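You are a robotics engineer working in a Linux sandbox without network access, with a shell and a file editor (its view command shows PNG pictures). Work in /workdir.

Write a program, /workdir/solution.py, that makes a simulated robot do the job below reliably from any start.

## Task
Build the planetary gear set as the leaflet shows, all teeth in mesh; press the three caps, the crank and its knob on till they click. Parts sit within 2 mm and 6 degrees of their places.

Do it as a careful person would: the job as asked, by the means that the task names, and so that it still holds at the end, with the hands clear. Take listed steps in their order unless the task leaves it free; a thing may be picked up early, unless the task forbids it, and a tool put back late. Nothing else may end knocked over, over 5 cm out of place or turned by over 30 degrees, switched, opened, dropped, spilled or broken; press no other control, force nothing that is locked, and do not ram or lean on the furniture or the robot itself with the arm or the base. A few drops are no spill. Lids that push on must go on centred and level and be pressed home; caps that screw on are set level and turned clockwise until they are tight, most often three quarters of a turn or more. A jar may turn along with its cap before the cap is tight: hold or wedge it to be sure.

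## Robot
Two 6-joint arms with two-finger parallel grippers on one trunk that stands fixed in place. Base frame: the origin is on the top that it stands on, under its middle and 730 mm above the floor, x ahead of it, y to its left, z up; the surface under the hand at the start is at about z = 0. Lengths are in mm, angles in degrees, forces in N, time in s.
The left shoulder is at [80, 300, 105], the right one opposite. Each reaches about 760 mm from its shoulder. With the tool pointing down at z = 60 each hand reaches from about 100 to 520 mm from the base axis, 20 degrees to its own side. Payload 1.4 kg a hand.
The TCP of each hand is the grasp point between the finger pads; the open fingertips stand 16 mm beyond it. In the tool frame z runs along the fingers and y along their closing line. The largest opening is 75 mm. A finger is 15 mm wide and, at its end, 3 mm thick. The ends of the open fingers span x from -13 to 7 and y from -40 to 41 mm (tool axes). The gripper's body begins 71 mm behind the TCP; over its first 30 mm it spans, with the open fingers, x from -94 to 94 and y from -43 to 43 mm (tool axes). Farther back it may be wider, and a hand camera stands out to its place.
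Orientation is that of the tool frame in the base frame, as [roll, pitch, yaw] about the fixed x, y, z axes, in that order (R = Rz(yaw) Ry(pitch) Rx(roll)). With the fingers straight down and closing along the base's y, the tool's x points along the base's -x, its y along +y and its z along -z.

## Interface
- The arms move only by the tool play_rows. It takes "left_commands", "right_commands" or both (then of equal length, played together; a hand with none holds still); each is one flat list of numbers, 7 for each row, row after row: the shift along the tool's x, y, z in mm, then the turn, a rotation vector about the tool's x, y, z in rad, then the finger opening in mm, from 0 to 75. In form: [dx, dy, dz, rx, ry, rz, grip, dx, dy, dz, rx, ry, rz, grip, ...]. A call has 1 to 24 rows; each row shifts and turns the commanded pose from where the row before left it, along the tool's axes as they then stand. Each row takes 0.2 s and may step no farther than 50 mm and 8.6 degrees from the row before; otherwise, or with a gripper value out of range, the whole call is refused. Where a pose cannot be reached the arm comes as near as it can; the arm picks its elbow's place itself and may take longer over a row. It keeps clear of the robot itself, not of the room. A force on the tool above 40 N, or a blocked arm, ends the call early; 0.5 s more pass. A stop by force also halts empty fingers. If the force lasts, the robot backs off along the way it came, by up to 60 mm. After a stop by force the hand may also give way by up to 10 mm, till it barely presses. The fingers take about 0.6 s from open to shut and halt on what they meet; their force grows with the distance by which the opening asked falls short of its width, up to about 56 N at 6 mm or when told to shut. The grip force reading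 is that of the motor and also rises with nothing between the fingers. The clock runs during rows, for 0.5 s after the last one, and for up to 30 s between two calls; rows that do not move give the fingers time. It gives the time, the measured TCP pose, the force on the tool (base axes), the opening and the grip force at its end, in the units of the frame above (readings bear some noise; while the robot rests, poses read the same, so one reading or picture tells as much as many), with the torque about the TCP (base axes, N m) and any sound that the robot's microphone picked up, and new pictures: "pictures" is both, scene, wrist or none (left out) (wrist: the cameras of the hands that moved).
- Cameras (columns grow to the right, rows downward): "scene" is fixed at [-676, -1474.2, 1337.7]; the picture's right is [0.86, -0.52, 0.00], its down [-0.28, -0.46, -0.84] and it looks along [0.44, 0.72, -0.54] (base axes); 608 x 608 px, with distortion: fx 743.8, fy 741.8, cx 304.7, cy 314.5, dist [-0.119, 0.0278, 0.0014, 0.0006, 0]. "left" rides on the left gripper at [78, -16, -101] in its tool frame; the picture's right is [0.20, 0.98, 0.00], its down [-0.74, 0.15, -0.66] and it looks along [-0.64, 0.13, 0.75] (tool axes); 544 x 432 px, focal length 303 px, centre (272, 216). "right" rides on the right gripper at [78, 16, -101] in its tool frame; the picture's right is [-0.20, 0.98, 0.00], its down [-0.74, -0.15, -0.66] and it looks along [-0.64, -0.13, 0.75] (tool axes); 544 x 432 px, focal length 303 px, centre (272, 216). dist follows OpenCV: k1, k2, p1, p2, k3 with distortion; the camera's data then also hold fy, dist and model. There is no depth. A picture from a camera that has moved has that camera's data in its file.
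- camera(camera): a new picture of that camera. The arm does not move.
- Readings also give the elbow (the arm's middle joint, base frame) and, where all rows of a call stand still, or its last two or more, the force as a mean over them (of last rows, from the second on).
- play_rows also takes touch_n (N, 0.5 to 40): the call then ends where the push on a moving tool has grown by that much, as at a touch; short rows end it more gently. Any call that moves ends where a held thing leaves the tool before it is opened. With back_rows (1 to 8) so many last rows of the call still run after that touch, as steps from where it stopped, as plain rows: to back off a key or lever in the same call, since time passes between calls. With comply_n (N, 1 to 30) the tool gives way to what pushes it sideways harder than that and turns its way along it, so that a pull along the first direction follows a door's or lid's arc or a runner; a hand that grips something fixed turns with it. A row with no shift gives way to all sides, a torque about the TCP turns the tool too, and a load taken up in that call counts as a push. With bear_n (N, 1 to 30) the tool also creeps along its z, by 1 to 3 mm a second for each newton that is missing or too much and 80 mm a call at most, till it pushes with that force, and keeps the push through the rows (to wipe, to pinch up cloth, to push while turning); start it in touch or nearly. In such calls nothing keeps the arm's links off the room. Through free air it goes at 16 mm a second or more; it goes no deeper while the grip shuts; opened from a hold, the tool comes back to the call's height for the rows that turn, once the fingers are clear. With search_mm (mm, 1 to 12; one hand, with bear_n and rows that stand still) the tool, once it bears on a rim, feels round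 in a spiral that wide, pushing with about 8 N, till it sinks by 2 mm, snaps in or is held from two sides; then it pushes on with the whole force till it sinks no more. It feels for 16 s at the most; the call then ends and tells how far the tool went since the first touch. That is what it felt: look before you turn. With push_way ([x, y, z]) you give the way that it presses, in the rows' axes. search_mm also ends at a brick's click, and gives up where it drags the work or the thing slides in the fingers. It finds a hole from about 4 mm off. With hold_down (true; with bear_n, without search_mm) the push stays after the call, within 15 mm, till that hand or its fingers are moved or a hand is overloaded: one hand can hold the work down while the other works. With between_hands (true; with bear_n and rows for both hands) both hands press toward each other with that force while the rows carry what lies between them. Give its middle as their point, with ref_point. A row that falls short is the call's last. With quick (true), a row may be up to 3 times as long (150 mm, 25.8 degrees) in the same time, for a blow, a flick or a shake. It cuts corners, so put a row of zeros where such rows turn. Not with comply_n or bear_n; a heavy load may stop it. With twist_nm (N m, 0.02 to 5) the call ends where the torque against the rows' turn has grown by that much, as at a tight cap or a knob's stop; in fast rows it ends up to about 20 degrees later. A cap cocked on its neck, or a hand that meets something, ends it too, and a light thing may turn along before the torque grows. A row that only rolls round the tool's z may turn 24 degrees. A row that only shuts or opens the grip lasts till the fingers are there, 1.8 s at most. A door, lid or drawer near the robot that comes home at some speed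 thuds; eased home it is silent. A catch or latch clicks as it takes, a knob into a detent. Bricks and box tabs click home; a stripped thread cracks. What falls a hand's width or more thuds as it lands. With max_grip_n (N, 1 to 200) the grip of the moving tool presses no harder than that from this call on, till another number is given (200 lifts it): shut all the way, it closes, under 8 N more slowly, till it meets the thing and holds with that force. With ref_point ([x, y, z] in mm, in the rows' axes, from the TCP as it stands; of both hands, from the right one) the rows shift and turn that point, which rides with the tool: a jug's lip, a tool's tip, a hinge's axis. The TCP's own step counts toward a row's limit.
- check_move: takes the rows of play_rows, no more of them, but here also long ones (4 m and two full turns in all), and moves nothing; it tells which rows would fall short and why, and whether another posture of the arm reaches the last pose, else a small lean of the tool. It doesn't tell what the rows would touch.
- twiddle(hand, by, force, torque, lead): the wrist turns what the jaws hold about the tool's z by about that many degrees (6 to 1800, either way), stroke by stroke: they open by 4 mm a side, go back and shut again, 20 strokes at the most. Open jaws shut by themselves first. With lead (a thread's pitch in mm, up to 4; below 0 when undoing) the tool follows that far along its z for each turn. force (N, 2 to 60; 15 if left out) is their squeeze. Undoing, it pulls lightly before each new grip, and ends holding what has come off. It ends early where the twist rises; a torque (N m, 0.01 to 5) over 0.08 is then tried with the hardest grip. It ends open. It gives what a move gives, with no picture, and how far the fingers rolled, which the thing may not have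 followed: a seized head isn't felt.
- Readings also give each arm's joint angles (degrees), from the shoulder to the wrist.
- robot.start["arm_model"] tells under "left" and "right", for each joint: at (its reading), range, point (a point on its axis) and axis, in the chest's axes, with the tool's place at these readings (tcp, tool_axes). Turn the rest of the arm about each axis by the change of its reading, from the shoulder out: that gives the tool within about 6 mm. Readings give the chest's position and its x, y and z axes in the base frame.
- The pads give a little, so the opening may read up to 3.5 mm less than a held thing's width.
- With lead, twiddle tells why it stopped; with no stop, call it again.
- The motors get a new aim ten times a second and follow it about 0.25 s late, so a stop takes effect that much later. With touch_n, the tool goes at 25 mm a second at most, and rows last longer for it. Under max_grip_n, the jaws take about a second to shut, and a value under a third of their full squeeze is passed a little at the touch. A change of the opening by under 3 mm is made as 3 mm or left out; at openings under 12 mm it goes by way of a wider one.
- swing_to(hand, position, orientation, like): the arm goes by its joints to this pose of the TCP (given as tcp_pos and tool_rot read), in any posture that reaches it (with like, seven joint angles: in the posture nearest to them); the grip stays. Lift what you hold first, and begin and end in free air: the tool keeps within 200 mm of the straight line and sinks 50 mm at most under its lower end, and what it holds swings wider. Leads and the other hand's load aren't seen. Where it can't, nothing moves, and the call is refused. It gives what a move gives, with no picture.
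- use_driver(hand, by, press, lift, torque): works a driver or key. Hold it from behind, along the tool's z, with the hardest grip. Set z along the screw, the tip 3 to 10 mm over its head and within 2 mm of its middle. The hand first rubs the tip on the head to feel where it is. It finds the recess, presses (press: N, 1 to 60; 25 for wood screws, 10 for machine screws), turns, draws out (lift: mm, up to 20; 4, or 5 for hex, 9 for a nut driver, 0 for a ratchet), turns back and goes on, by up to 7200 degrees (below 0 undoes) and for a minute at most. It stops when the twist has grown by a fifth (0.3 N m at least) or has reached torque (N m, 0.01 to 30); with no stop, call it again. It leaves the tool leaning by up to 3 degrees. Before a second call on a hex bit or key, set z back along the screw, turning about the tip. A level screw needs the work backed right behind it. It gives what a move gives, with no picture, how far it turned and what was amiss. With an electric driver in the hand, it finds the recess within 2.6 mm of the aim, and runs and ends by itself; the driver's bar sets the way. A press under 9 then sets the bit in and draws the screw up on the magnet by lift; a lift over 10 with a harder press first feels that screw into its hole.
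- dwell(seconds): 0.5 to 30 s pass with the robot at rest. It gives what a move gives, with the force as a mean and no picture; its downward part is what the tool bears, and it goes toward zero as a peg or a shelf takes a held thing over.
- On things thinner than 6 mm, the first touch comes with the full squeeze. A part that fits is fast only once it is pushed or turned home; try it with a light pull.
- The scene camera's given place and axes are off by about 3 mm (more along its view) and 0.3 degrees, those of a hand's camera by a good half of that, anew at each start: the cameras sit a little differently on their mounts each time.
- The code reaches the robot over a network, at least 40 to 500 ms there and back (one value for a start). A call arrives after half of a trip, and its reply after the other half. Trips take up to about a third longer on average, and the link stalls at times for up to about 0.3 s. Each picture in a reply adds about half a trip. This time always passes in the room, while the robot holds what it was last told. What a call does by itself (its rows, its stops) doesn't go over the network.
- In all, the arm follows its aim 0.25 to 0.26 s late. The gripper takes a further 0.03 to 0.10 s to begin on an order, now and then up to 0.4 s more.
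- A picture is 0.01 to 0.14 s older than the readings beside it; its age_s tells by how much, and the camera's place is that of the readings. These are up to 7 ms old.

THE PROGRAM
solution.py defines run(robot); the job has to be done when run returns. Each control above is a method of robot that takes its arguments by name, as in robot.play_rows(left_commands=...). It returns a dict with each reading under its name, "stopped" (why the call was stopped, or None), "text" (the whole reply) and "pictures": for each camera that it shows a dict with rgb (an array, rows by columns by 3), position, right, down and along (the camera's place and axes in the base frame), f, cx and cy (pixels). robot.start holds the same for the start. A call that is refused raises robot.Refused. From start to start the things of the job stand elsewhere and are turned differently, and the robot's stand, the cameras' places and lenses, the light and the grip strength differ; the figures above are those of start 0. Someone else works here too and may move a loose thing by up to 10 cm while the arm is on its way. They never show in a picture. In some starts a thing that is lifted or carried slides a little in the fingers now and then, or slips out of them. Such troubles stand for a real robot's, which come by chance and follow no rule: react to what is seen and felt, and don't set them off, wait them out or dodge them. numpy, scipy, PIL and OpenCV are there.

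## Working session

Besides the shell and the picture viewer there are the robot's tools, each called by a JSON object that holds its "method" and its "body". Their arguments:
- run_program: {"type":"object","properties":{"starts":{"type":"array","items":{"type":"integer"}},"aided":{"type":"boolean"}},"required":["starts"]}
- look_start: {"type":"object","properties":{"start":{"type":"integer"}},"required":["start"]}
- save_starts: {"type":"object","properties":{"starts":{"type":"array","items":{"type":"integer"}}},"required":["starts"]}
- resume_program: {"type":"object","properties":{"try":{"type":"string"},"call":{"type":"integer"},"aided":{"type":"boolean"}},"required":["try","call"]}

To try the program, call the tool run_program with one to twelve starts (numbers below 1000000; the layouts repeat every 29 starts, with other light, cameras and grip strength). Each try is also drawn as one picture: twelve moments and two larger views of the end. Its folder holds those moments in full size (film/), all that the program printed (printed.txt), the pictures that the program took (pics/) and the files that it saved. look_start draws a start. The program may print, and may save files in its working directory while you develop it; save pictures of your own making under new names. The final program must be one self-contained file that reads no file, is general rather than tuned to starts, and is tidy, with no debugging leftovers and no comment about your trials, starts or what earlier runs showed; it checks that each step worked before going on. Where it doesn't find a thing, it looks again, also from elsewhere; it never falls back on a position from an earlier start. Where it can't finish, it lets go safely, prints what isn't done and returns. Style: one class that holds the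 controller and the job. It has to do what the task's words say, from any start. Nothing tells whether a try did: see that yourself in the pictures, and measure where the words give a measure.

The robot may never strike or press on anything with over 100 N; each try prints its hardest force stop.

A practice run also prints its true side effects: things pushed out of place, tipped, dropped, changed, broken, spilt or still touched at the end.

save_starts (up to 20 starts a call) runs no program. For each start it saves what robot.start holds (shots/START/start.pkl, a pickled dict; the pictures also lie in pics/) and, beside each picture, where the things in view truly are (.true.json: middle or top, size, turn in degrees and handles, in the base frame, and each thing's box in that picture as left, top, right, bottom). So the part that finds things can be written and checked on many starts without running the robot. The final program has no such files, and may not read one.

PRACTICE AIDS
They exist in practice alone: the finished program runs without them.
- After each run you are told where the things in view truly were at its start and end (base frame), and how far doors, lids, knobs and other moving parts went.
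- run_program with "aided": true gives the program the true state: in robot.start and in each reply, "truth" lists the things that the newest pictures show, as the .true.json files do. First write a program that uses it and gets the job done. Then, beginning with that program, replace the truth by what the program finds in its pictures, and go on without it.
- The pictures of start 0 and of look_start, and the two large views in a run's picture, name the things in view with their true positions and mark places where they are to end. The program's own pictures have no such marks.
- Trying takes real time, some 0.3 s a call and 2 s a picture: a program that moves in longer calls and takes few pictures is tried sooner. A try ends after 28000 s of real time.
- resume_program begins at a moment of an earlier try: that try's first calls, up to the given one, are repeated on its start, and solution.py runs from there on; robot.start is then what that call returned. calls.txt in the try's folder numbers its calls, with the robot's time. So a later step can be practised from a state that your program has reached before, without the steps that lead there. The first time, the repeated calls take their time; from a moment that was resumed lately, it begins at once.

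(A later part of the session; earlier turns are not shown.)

```bash
cd /workdir && ls && wc -l src/* && cat src/a_geo.py src/b_parts.py
```

```text
c0.py
c1.py
c2.py
c3.py
c_vis_old.py
cal.pkl
cal1.txt
col.py
dev.py
e1.py
e2.py
e3.py
e4.py
e5.py
e6.py
ex.py
f1.py
f2.py
f3.py
f4.py
f5.py
k0.py
k1.py
k2.py
k3.py
k4.py
lay.py
lib0.py
lib1.py
mont.py
off.py
pics
rect.py
runs
shots
solution.py
src
start0
t1.py
t2.py
tab.py
trk0.py
v
  140 src/a_geo.py
  131 src/b_parts.py
  304 src/c_vis.py
   82 src/d_arm.py
  291 src/e_job.py
  948 total
"""Builds the planetary gear set of the leaflet with a two-armed robot.

The hand cameras find the parts, calibrate the arms and guide every pick and fit: the outline of a
solid model is matched to the edges in the picture. Poses are 4 x 4 matrices; mm, degrees and N.
"""
import math
from itertools import accumulate
from types import SimpleNamespace as Record

import cv2
import numpy as np
from scipy import ndimage
from scipy.spatial.transform import Rotation

# ---------------------------------------------------------------- poses


def turn(vector):
    """The rotation matrix of a rotation vector in degrees."""
    return cv2.Rodrigues(np.radians(np.asarray(vector, float)))[0]


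def turn_vector(matrix):
    return Rotation.from_matrix(matrix[:3, :3]).as_rotvec(degrees=True)


def pose(position=(0, 0, 0), rotation=None):
    matrix = np.eye(4)
    matrix[:3, 3] = position
    if rotation is not None:
        matrix[:3, :3] = rotation
    return matrix


def shift(x=0.0, y=0.0, z=0.0):
    return pose((x, y, z))


def spin(axis, degrees):
    """A turn about the x (0), y (1) or z (2) axis."""
    i, j = (axis + 1) % 3, (axis + 2) % 3
    cos, sin = math.cos(math.radians(degrees)), math.sin(math.radians(degrees))
    matrix = np.eye(4)
    matrix[i, i], matrix[i, j], matrix[j, i], matrix[j, j] = cos, -sin, sin, cos
    return matrix


def inverse(matrix):
    return pose(-matrix[:3, :3].T @ matrix[:3, 3], matrix[:3, :3].T)


def apply(matrix, points):
    return np.asarray(points) @ matrix[:3, :3].T + matrix[:3, 3]


def nudged(matrix, step):
    """The pose shifted by step[:3] and turned about its own origin by step[3:]."""
    return pose(matrix[:3, 3] + step[:3], turn(step[3:6]) @ matrix[:3, :3])


def offset(matrix, reference):
    """The step that nudges the reference pose into this one."""
    return np.r_[matrix[:3, 3] - reference[:3, 3], turn_vector(matrix[:3, :3] @ reference[:3, :3].T)]


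def heading(matrix):
    return math.degrees(math.atan2(matrix[1, 0], matrix[0, 0]))


def tilt(matrix):
    return math.degrees(math.acos(np.clip(matrix[2, 2], -1, 1)))


def wrap(angle, period=360.0):
    return (angle + period / 2) % period - period / 2


def ramp(value, low, high):
    return np.clip((value - low) / (high - low), 0, 1)


def unit(vectors):
    return vectors / (np.linalg.norm(vectors, axis=-1, keepdims=True) + 1e-9)


# ---------------------------------------------------------------- solids


def circle(radius, count=24, x=0.0, y=0.0, start=0.0):
    angles = np.radians(start + np.arange(count) * 360 / count)
    return np.c_[x + radius * np.cos(angles), y + radius * np.sin(angles)]


def box(x0, x1, y0, y1):
    return np.array([[x0, y0], [x1, y0], [x1, y1], [x0, y1]], float)


def repeated(outline, count):
    """An outline repeated all the way round the origin."""
    return np.vstack([np.asarray(outline) @ spin(2, k * 360 / count)[:2, :2].T for k in range(count)])


def mirrored(half):
    """An outline from its half below the x axis."""
    half = np.asarray(half, float)
    return np.vstack([half, half[::-1] * [1, -1]])


def loft(*levels):
    """A body through (outline, z) levels, from the bottom up; outlines run anticlockwise."""
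    return np.array([np.c_[outline, np.full(len(outline), z)] for outline, z in levels])


def lathe(*levels, x=0.0, y=0.0):
    return loft(*[(circle(radius, 24, x, y), z) for radius, z in levels])


def solid(*bodies, spacing=1.5):
    """Faces and edge samples of a solid. A body is a loft, or a list of a loft and its holes."""
    quads, facing, lids, edges = [], [], [], []
    for body in bodies:
        walls = [body] if isinstance(body, np.ndarray) else [body[0]] + [hole[:, ::-1] for hole in body[1:]]
        lids += [[wall[end] for wall in walls] for end in (0, -1)]
        for wall in walls:
            beside = np.roll(wall, -1, axis=1)
            normals = unit(np.cross(beside[1:] - wall[:-1], wall[1:] - beside[:-1]))
            quads.append(np.stack([wall[:-1], beside[:-1], beside[1:], wall[1:]], 2).reshape(-1, 4, 3))
            facing.append(normals.reshape(-1, 3))
            up = np.broadcast_to([0, 0, 1.0], normals[:1].shape)
            stack = np.concatenate([-up, normals, up])
            edges.append(np.stack([wall, beside, stack[:-1], stack[1:]], 2).reshape(-1, 4, 3))
            edges.append(np.stack([wall[:-1], wall[1:], normals, np.roll(normals, 1, axis=1)], 2).reshape(-1, 4, 3))
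    edges = np.concatenate(edges)
    counts = np.maximum(1, np.round(np.linalg.norm(edges[:, 1] - edges[:, 0], axis=1) / spacing)).astype(int)
    share = np.concatenate([(np.arange(count) + 0.5) / count for count in counts])
    start, end, left, right = np.repeat(edges, counts, axis=0).transpose(1, 0, 2)
    return Record(quads=np.concatenate(quads), facing=np.concatenate(facing), lids=lids,
                  points=start + share[:, None] * (end - start), along=unit(end - start), left=left, right=right)


# ---------------------------------------------------------------- the parts
# A part's origin is the middle of its foot, on its main axis; gears have a tooth along x.

PINS = circle(30, 3)
PLATE, GEAR_HEIGHT, CRANK_REACH = 8.0, 10.5, 38.0
DOWN = np.diag([-1.0, 1, -1, 1])


def tool_at(x, y, z, yaw, pitch):
    """A tool pose: the fingers point down, or ahead by the pitch; ahead is away from the hand's camera."""
    return shift(x, y, z) @ spin(2, yaw) @ spin(1, -pitch) @ DOWN


def toothed(flank, count):
    """A gear's wall; its teeth have this flank and are thinned toward both faces."""
    levels = ((0.65, 0), (1, 1), (1, GEAR_HEIGHT - 1), (0.65, GEAR_HEIGHT))
    return loft(*[(repeated(mirrored(np.array(flank) * [1, width]), count), z) for width, z in levels])


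def prism(outline, height):
    return loft((outline, 0), (outline, height))


def square(half):
    return box(-half, half, -half, half)


def discs(places, radius, top):
    """Upright posts that fill a part: x, y, the radius of the hollow's middle, half the width, the top."""
    return [(x, y, 0, radius, top) for x, y in places]


def grips(copies, centres, yaws, pitches, depths):
    """The tool poses that hold a part, as an array of symmetric copies by variants."""
    variants = [tool_at(*centre, yaw, pitch) @ shift((15 - depth) / 3, 0, -depth)
                for centre in centres for yaw in yaws for pitch in pitches for depth in depths]
    return np.array([spin(2, 360 * k / copies) @ np.array(variants) for k in range(copies)])


def lying(radius, length):
    return shift(-length / 2, 0, radius) @ spin(1, 90)


def kind_of_part(name, colour, bodies, period, posts, twins=(), detail=(), rests=(np.eye(4),), **handling):
    """What is known of a kind of part.

    period is the turn after which its outline repeats (0: round). twins are poses that have the same
    outline and differ only in the detail. rests are the ways it can lie on the table. Of the handling,
    width is what the fingers hold; entry and release are the heights over its seat at which it starts
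    to fit and at which it is let go; a part that clicks is pressed home.
    """
    shape = solid(*bodies)
    return Record(name=name, colour=colour, shape=shape, period=period, posts=np.array(posts, float),
                  twins=[np.eye(4), *twins], detail=solid(*detail, spacing=0.7) if detail else None, rests=rests,
                  middle=(shape.points.min(axis=0) + shape.points.max(axis=0)) / 2 * ([0, 0, 1] if period < 360 else 1),
                  **handling)


def make_kinds():
    leans = range(-30, 51, 5)
    teeth = toothed([(12.5, -2.15), (15, -1.7), (17, -0.75)], 12)
    pins = [lathe((3.5, PLATE), (3.5, 33.5), (2.1, 36), x=x, y=y) for x, y in PINS]
    lugs = [loft(*[(box(inner, 61, -4, 4) @ spin(2, angle)[:2, :2].T, z) for inner, z in ((56.6, PLATE), (58.6, 13))])
            for angle in range(0, 360, 60)]
    key = loft((square(4), 33.5), (square(4), 39), (square(2.8), 41))
    spoke = mirrored([(11.3, -8), (33, -8), (36.5, -6.3), (38, -2.8)])
    spider = repeated(np.vstack([spoke, circle(13.9, 24)[3:6]]), 3)
    bores = [lathe((8.1, 0), (8.1, 7.6))] + [lathe((3.8, 0), (3.8, 7.6), x=x, y=y) for x, y in PINS]
    lever = mirrored([(0, -7), (42, -7), (45, -5.6), (46.2, -2.8)])
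    return (
        kind_of_part("base", "grey", [prism(circle(70, 6), PLATE), *pins, *lugs], 60,
                     discs([(0, 0)], 68, PLATE) + discs(PINS, 3.5, 36) + discs([(0, 0)], 3.5, 30)
                     + discs(circle(58.8, 6), 4.5, 13), twins=[spin(2, 60)], detail=pins),
        kind_of_part("ring gear", "blue",
                     [[prism(circle(56, 72), GEAR_HEIGHT), toothed([(47.6, -2.1), (43.4, -0.95)], 36)]], 10,
                     [(0, 0, 49.7, 6.3, GEAR_HEIGHT)], width=12.8, entry=5, release=0.3, clicks=False,
                     grips=spin(2, 5) @ grips(36, [(49.6, 0, 7)], (90, -90), leans, (11,))),
        kind_of_part("planet gear", "yellow",
                     [[teeth, lathe((3.75, 0), (3.75, GEAR_HEIGHT))],
                      [lathe((7, 10), (7, 12)), lathe((3.75, 10), (3.75, 12))]], 30,
                     discs([(0, 0)], 17, GEAR_HEIGHT) + discs([(0, 0)], 7, 12), width=33.2, entry=28, release=7.5,
                     clicks=False, grips=grips(12, [(0, 0, 7.5)], (15,), leans, (12,))),
        kind_of_part("sun gear", "red", [teeth, lathe((7.3, 10), (7.3, 32.8), (6.6, 33.5)), key], 30,
                     discs([(0, 0)], 17, GEAR_HEIGHT) + discs([(0, 0)], 7.3, 33.5) + discs([(0, 0)], 5.6, 41),
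                     twins=[spin(2, 30), spin(2, 60)], detail=[key], width=14.6, entry=22, release=0.5, clicks=False,
                     grips=grips(12, [(0, 0, 25)], (0, 15), leans, (7,))),
        kind_of_part("planet carrier", "white", [[prism(spider, 7.6), *bores]], 120,
                     discs([(0, 0)], 13.9, 7.6) + discs(np.vstack([PINS, PINS * 0.65]), 8, 7.6), width=16, entry=21.5,
                     release=1, clicks=False, grips=grips(3, [(24, 0, 5.2), (29, 0, 5.2)], (0, 180), leans, (12,))),
        kind_of_part("pin cap", "black", [lathe((6.5, 0), (7, 0.5), (7, 10.2), (5.3, 11.9))], 0,
                     discs([(0, 0)], 7, 12), width=14, entry=8.4, release=0, clicks=True,
                     grips=grips(24, [(0, 0, 7.5)], (0,), leans, (10.5,))),
        kind_of_part("crank", "orange",
                     [lathe((10, 0), (10, 10.8), (9.4, 11.4)), prism(lever, 9),
                      lathe((2.9, 9), (2.9, 16.3), (1.9, 18), x=CRANK_REACH)], 360,
                     discs([(0, 0)], 10, 11.4) + discs([(x, 0) for x in (12, 21, 30, 39)], 7, 9)
                     + discs([(CRANK_REACH, 0)], 3, 18), width=20, entry=7.5, release=0, clicks=True,
                     grips=grips(1, [(0, 0, 7)], (-10, 0, 10, 170, 180, 190), leans, (11,))),
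        kind_of_part("crank knob", "green", [lathe((6.1, 0), (7.5, 1.4), (7.5, 18.6), (6.1, 20))], 0,
                     discs([(0, 0)], 7.5, 20), twins=[shift(z=20) @ spin(1, 180)],
                     detail=[lathe((6.9, 0), (7.5, 0.6), (7.5, 17.7), (5.2, 20))], rests=(lying(7.5, 20), np.eye(4)),
                     width=15, entry=9, release=0, clicks=True,
                     grips=grips(24, [(0, 0, 12)], (0,), range(-70, 71, 5), (11,))))


BASE, RING, PLANET, SUN, CARRIER, CAP, CRANK, KNOB = KINDS = make_kinds()
STEPS = [RING, PLANET, PLANET, PLANET, SUN, CARRIER, CAP, CAP, CAP, CRANK, KNOB]


def posts_of(kind, place):
    """The posts that fill a part at this pose; one that is not upright gets a row along its axis."""
    if tilt(place) < 10:
        posts = kind.posts.copy()
        posts[:, :2] = apply(place, posts[:, :3] * [1, 1, 0])[:, :2]
        return posts + [0, 0, 0, 0, place[2, 3]]
    radius = np.hypot(*(kind.shape.points - kind.middle)[:, :2].T).max()
    axis = apply(place, kind.middle + np.outer([-0.5, 0, 0.5], [0, 0, kind.middle[2]]))
    return np.array(discs(axis[:, :2], radius, apply(place, kind.shape.points)[:, 2].max()))


def nearest_copy(kind, place, reference, twins=False):
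    """Of the poses that look the same as this one, the one that is turned least from the reference."""
    period = kind.period * (1 if twins or not kind.period else len(kind.twins))
    options = []
    for twin in kind.twins if twins and not kind.period else [np.eye(4)]:
        between = inverse(place @ twin) @ reference
        angle = math.degrees(math.atan2(between[1, 0] - between[0, 1], between[0, 0] + between[1, 1]))
        options.append(place @ twin @ spin(2, angle - wrap(angle, period) if period else angle))
    return max(options, key=lambda option: np.trace(option[:3, :3].T @ reference[:3, :3]))
```

```bash
cd /workdir && cat src/c_vis.py
```

```text
# ---------------------------------------------------------------- pictures


def camera_pose(picture):
    left, _, right = np.linalg.svd(np.array([picture["right"], picture["down"], picture["along"]]).T)
    return pose(picture["position"], left @ right)


def develop(picture):
    """A view from a hand's picture. The gripper's grey rail gives the white balance."""
    rgb, focal = picture["rgb"], np.array([picture["f"], picture.get("fy", picture["f"])])
    centre = np.array([picture["cx"], picture["cy"]]) - 0.5
    if "dist" in picture:
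        rgb = cv2.undistort(rgb, np.vstack([np.c_[np.diag(focal), centre], [0, 0, 1]]), np.array(picture["dist"]))
    white = np.median(rgb[398:428, 180:360].reshape(-1, 3), axis=0) + 1
    return Record(image=(rgb * (white.mean() / white)).astype(np.float32), grey=float(np.median(rgb[:200])) + 1,
                  maps={}, focal=focal, centre=centre)


def backdrop(view):
    """The picture with all small things taken out: the colour of the table around each pixel."""
    if "backdrop" not in view.maps:
        size = view.image.shape[1::-1]
        small = cv2.resize(view.image, None, fx=0.25, fy=0.25, interpolation=cv2.INTER_AREA)
        hidden = cv2.resize(view.hidden, small.shape[1::-1], interpolation=cv2.INTER_AREA) > 0
        small = small[tuple(ndimage.distance_transform_edt(hidden, return_distances=False, return_indices=True))]
        window = 2 * int(np.clip(7.5 * view.focal[0] / view.pose[2, 3], 7, 18)) + 1
        view.maps["backdrop"] = cv2.resize(cv2.medianBlur(np.clip(small, 0, 255).astype(np.uint8), window),
                                           size).astype(np.float32)
    return view.maps["backdrop"]


def likeness(view, colour):
    """For each pixel, from 0 to 1, how much it looks like the named colour, also under glare."""
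    if colour not in view.maps:
        image, table = cv2.GaussianBlur(view.image, (0, 0), 0.7), backdrop(view)
        red, green, blue = cv2.split(image)
        top = np.maximum(np.maximum(red, green), blue) + 8
        low = np.minimum(np.minimum(red, green), blue)
        light = (red + green + blue) / 3 / view.grey
        neutral = ramp(np.maximum(np.maximum(red - blue, (green - red) * 0.9), (blue - red) * 0.7) / top, 0.3, 0.1)

        def orange():
            warmth, behind = (shades @ np.float32([0.5, 0.5, -1]) for shades in (image, table))
            hue = (red - green) / np.maximum(red - blue, 5)
            plain = ramp((red - blue) / top, 0.62, 0.78)
            standing_out = ramp((warmth - 1.15 * np.maximum(behind, 0)) / top, 0.02, 0.11)
            return (np.maximum(plain, standing_out * ramp((red - blue) / top, 0.25, 0.4))
                    * ramp(hue, 0.26, 0.38) * ramp(hue, 0.95, 0.85))

        def black():
            hue = table - table.mean(axis=2, keepdims=True)
            strength = np.linalg.norm(hue, axis=2) + 1e-3
            brightest = table.max(axis=2) + 8
            darkness = np.take_along_axis(image, table.argmax(axis=2)[..., None], 2)[..., 0] / brightest
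            tinted = np.sum(image * hue, axis=2) / strength / top / (strength / brightest + 0.06)
            own = ramp((top - 8 - low) / (top + 12), 0.5, 0.35)
            return np.maximum(ramp(darkness, 0.88, 0.62) * ramp(tinted, 0.75, 0.35), ramp(light, 0.4, 0.2)) * own

        rules = {
            "yellow": lambda: ramp((np.minimum(red, green) - blue) / top, 0.26, 0.5),
            "red": lambda: ramp(np.minimum(red - 2 * green + blue, red - blue) / top, 0.25, 0.5),
            "blue": lambda: ramp((blue - np.maximum(green, red)) / top, 0.17, 0.36),
            "green": lambda: ramp((green - np.maximum(red, blue)) / top, 0.24, 0.42),
            "orange": orange,
            "grey": lambda: neutral * ramp(light, 0.1, 0.25),
            "white": lambda: neutral * (0.6 * ramp(light, 0.35, 0.7) + 0.4 * ramp(light, 1.1, 1.7)),
            "black": black,
            "finger": lambda: ramp(light, 1.15, 0.55) * ramp((top - 8 - low) / (top + 12), 0.3, 0.14),
            "mat": lambda: ramp(np.minimum((green - red) / 2, green - blue) / top, 0.0, 0.1),
            "wood": lambda: ramp(np.minimum(red - green, red - blue) / top, 0.06, 0.16),
        }
        view.maps[colour] = rules[colour]().astype(np.float32)
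    return view.maps[colour]


def pixels(view, points):
    """Where points, given in the camera's own axes, show in its picture."""
    return points[..., :2] / np.maximum(points[..., 2:], 5.0) * view.focal + view.centre


def project(view, points):
    return pixels(view, apply(inverse(view.pose), points))


def ground_point(view, pixel, height):
    """Where the line of sight through a pixel comes down to that height."""
    ray = view.pose[:3, :3] @ np.r_[(pixel - view.centre) / view.focal, 1]
    return view.pose[:3, 3] + ray * (height - view.pose[2, 3]) / min(ray[2], -0.02)


def sample(image, places, outside=0.0):
    places = np.asarray(places, np.float32)
    if places.ndim == 2:
        return sample(image, places[:, None], outside)[:, 0]
    return cv2.remap(image, places[..., 0], places[..., 1], cv2.INTER_LINEAR, borderValue=outside)


def cover(view, shape, place):
    """The mask of the pixels that a solid covers."""
    mask = np.zeros(view.image.shape[:2], np.uint8)
    local = inverse(view.pose) @ place
    front = np.sum((inverse(local)[:3, 3] - shape.quads[:, 0]) * shape.facing, axis=1) > 0

    def corners(points):
        return np.round(np.clip(pixels(view, apply(local, points)), -2000, 2000) * 16).astype(np.int32)

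    for quad in corners(shape.quads[front]):
        cv2.fillConvexPoly(mask, quad, 1, shift=4)
    for lid in shape.lids:
        cv2.fillPoly(mask, [corners(loop) for loop in lid], 1, shift=4)
    return mask


def grown(mask, size):
    return cv2.dilate(mask, np.ones((size, size), np.uint8)).astype(np.float32)


def outline(view, shape, place, hidden):
    """The visible outline of a solid: its points (own axes), their pixels and outward normals."""
    local = inverse(view.pose) @ place
    sight = inverse(local)[:3, 3] - shape.points
    rim = np.sum(sight * shape.left, axis=1) * np.sum(sight * shape.right, axis=1) < 0
    points = shape.points[rim]
    spots = pixels(view, apply(local, points))
    along = unit(pixels(view, apply(local, points + 0.1 * shape.along[rim])) - spots)
    normals = np.c_[along[:, 1], -along[:, 0]]
    outward = pixels(view, apply(local, points + 0.1 * (shape.left + shape.right)[rim])) - spots
    normals *= np.where(np.sum(normals * outward, axis=1) < 0, -1, 1)[:, None]
    mask = cover(view, shape, place).astype(np.float32)
    keep = sample(mask, spots + 2.0 * normals) < 0.3
    for step in (-2.5, 2.5):
        keep &= sample(hidden, spots + step * normals, 1.0) < 0.1
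    return points[keep], spots[keep], normals[keep]


def find_edges(view, colour, spots, normals, reach, hidden):
    """Along each normal: how far off the colour's edge lies, in pixels, and how far to trust that."""
    steps = np.arange(-reach - 1.5, reach + 1.6, 0.5)
    lines = spots[:, None] + steps[None, :, None] * normals[:, None]
    profile = sample(likeness(view, colour), lines)
    drop = (profile[:, :-6] - profile[:, 6:]) * (sample(hidden, lines[:, 3:-3], 1.0) < 0.1)
    steps = steps[3:-3]
    best = np.argmax(drop * (1 - 0.5 * (steps / reach) ** 2), axis=1)
    weights = np.maximum(drop, 0) * (np.abs(steps - steps[best, None]) <= 1.5)
    found = weights @ steps / (weights.sum(axis=1) + 1e-6)
    return found, ramp(drop[np.arange(len(best)), best], 0.1, 0.4)


def refine_edges(view, spots, normals, found):
    """Moves each edge to where the pixels are half way between the colours on its two sides."""
    steps = np.linspace(-2.2, 2.2, 11)
    for _ in range(2):
        lines = spots[:, None] + (found[:, None] + steps)[..., None] * normals[:, None]
        shades = sample(view.image, lines)
        shades = shades - shades[:, -1:]
        span = shades[:, 0]
        span = span - 0.7 * span.mean(axis=1, keepdims=True)
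        share = np.einsum("nsc,nc->ns", shades, span)
        share = np.clip(share / (share[:, :1] + 1e-6), -0.2, 1.2)
        found = found + np.clip((share.sum(axis=1) - 5.5) * 0.44, -0.8, 0.8)
    return found


def member(kind, hidden, seat=np.eye(4), play=(0.01, 0.01), home=None):
    """One solid of a group. It may stand off its home by the first play and be turned by the second."""
    return Record(kind=kind, hidden=hidden, seat=seat, play=np.array(play)[[0, 0, 1]],
                  home=seat[:2, 3] if home is None else home, twist=0.0, share=0.0, count=0)


def edge_equations(view, one, place, reach):
    """How far off the picture's edges lie from a member's outline, and how its pose and play move them."""
    own = place @ one.seat
    points, spots, normals = outline(view, one.kind.shape, own, one.hidden)
    if len(points) < 6:
        return None
    found, trust = find_edges(view, one.kind.colour, spots, normals, reach, one.hidden)
    if reach <= 2:
        found = refine_edges(view, spots, normals, found)
    world, camera = apply(own, points), inverse(view.pose)
    local, pull = apply(camera, world), view.focal * normals
    gradient = np.c_[pull, -np.sum(pull * local[:, :2], axis=1) / local[:, 2]] / local[:, 2:] @ camera[:3, :3]
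    whole = np.c_[gradient, np.radians(np.cross(world - place[:3, 3], gradient))]
    play = np.c_[gradient @ place[:3, :2], np.radians(np.cross(world - own[:3, 3], gradient)) @ own[:3, 2]]
    return whole, np.c_[play, np.ones(len(points))], found, trust


def match(view, members, place, slack, reaches=(6, 4, 2.5, 2, 2), axes=np.eye(3), expected=None):
    """Fits the pose of a group of solids to the edges in the picture.

    slack is the spread of the pose about the expected one: three shifts and three turns, along the
    given axes. Each member has four more unknowns: its play, and a blur that widens its outline.
    The result holds the pose, the share of the outline that agrees with it, and what the picture
    alone tells of the pose: its information matrix and the pull that is left.
    """
    expected = place if expected is None else expected
    frame, size = np.kron(np.eye(2), axes), 6 + 4 * len(members)
    prior = np.diag(np.concatenate([np.zeros(6)] + [np.r_[one.play, 0.12] ** -2.0 for one in members]))
    bound = np.pad(frame @ np.diag(1 / np.square(slack)) @ frame.T, (0, size - 6))
    for reach in reaches:
        rows = []
        for index, one in enumerate(members):
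            equations = edge_equations(view, one, place, reach)
            if equations is not None:
                whole, own, found, trust = equations
                rows.append(np.c_[whole, np.pad(own, ((0, 0), (4 * index, size - 10 - 4 * index))), found, trust,
                                  trust * min(1.0, 40 / len(found)), np.full(len(found), index)])
        if not rows:
            return None
        slopes, (found, trust, worth, owner) = np.vstack(rows)[:, :size], np.vstack(rows)[:, size:].T
        strayed = np.concatenate([offset(place, expected)] + [np.r_[one.seat[:2, 3] - one.home, one.twist, 0]
                                                              for one in members])
        noise, step = max(0.3, reach / 7), np.zeros(size)
        for softness in (4, 3, 2, 1.5, 1.5):
            weights = worth / noise ** 2 / (1 + ((found - slopes @ step) / (softness * noise)) ** 2) ** 2
            normal, right = slopes.T * weights @ slopes + prior, slopes.T * weights @ found - prior @ strayed
            step = np.linalg.solve(normal + bound, right - bound @ strayed)
        place = nudged(place, step)
        for one, (x, y, twist, _) in zip(members, step[6:].reshape(-1, 4)):
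            one.seat, one.twist = shift(x, y) @ one.seat @ spin(2, twist), one.twist + twist
    agrees = (np.abs(found - slopes @ step) < 1.0) & (trust > 0.3)
    for index, one in enumerate(members):
        one.count = int(agrees[owner == index].sum())
        one.share = one.count / max(1, np.sum(owner == index))
    left, carry = right - normal @ step, np.linalg.solve(normal[6:, 6:], normal[6:, :6]).T
    return Record(pose=place, share=agrees.mean(), count=int(agrees.sum()), pull=left[:6] - carry @ left[6:],
                  information=normal[:6, :6] - carry @ normal[6:, :6])


def overlap(view, kind, place, hidden):
    """How well a part's mask and its colour coincide, and how much of the part shows."""
    mask = cover(view, kind.shape, place)
    coloured, free = likeness(view, kind.colour) > 0.4, hidden < 0.5
    inside, around = (mask > 0) & free, (grown(mask, 9) > 0) & free
    points = project(view, apply(place, kind.shape.points[::5]))
    return ((inside & coloured).sum() / max(1, (inside | around & coloured).sum()),
            np.mean(sample(hidden, points, 1.0) < 0.5))


def guesses(view, kind, blob):
    """The poses on the table that explain a blob best."""
    area = blob.sum()
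    centre = np.array(cv2.mean(np.argwhere(blob)[:, None, ::-1].astype(np.float32))[:2])
    scored = []
    for rest in kind.rests:
        middle = apply(rest, kind.middle)
        period = kind.period if tilt(rest) < 1 else 360
        for yaw in np.arange(0, period, min(15, period / 4)) if period else [0]:
            spot = ground_point(view, centre, middle[2])
            for _ in range(2):
                place = shift(*spot[:2]) @ spin(2, yaw) @ shift(*-middle[:2]) @ rest
                mask = cover(view, kind.shape, place) * (view.hidden < 0.5)
                moments = cv2.moments(mask)
                if not 0.45 < area / max(1, moments["m00"]) < 1.6:
                    break
                shown = np.array([moments["m10"], moments["m01"]]) / moments["m00"]
                spot = spot + ground_point(view, centre, middle[2]) - ground_point(view, shown, middle[2])
            else:
                common = np.count_nonzero(mask & blob)
                scored.append((common / (area + moments["m00"] - common), place))
    scored.sort(key=lambda pair: -pair[0])
    return [place for score, place in scored[:3] if score > max(0.4, scored[0][0] - 0.1)]


def best_match(view, kind, starts, slack, hidden, reaches=(10, 6, 4, 2.5, 2, 2)):
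    """The best fit of a single part from several starting poses, or None if none is convincing."""
    fits = []
    for start in starts:
        fit = match(view, [member(kind, hidden)], start, slack, reaches)
        if fit and fit.count >= 10 and fit.share > 0.55:
            fit.overlap, fit.shown = overlap(view, kind, fit.pose, hidden)
            fit.score = fit.share * fit.overlap
            if fit.overlap > 0.6 and fit.shown > 0.45:
                fits.append(fit)
    return max(fits, key=lambda fit: fit.score, default=None)


def detect(view, kind, slack):
    """Fits of all parts of a kind that lie on the table in this view."""
    mask = ((likeness(view, kind.colour) > 0.4) & (view.hidden < 0.5)).astype(np.uint8)
    count, labels, stats, centres = cv2.connectedComponentsWithStats(
        cv2.morphologyEx(mask, cv2.MORPH_OPEN, np.ones((3, 3), np.uint8)))
    size, fits = np.ptp(kind.shape.points, axis=0).max(), []
    for label in range(1, count):
        distance = np.linalg.norm(ground_point(view, centres[label], 5) - view.pose[:3, 3])
        span = stats[label, 2:4].max() * distance / view.focal[0]
        if stats[label, 4] >= 25 and distance < 620 and 0.5 < span / size < 2.6:
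            fits.append(best_match(view, kind, guesses(view, kind, labels == label), slack, view.hidden))
    return [fit for fit in fits if fit]


def twin_evidence(view, kind, place, hidden):
    """For each twin of a pose, how strongly the picture shows edges where its detail would have them."""
    scale = view.focal[0] / np.linalg.norm(place[:3, 3] - view.pose[:3, 3])
    evidence = []
    for twin in kind.twins:
        _, spots, normals = outline(view, kind.detail, place @ twin, hidden)
        if len(spots) < 15:
            return np.zeros(len(kind.twins))
        inner, outer = sample(view.image, spots - normals), sample(view.image, spots + normals)
        evidence.append(np.mean(np.sqrt(np.abs(inner - outer).sum(axis=1) / ((inner + outer).sum(axis=1) + 30))))
    return (evidence - np.mean(evidence)) * scale ** 2
```

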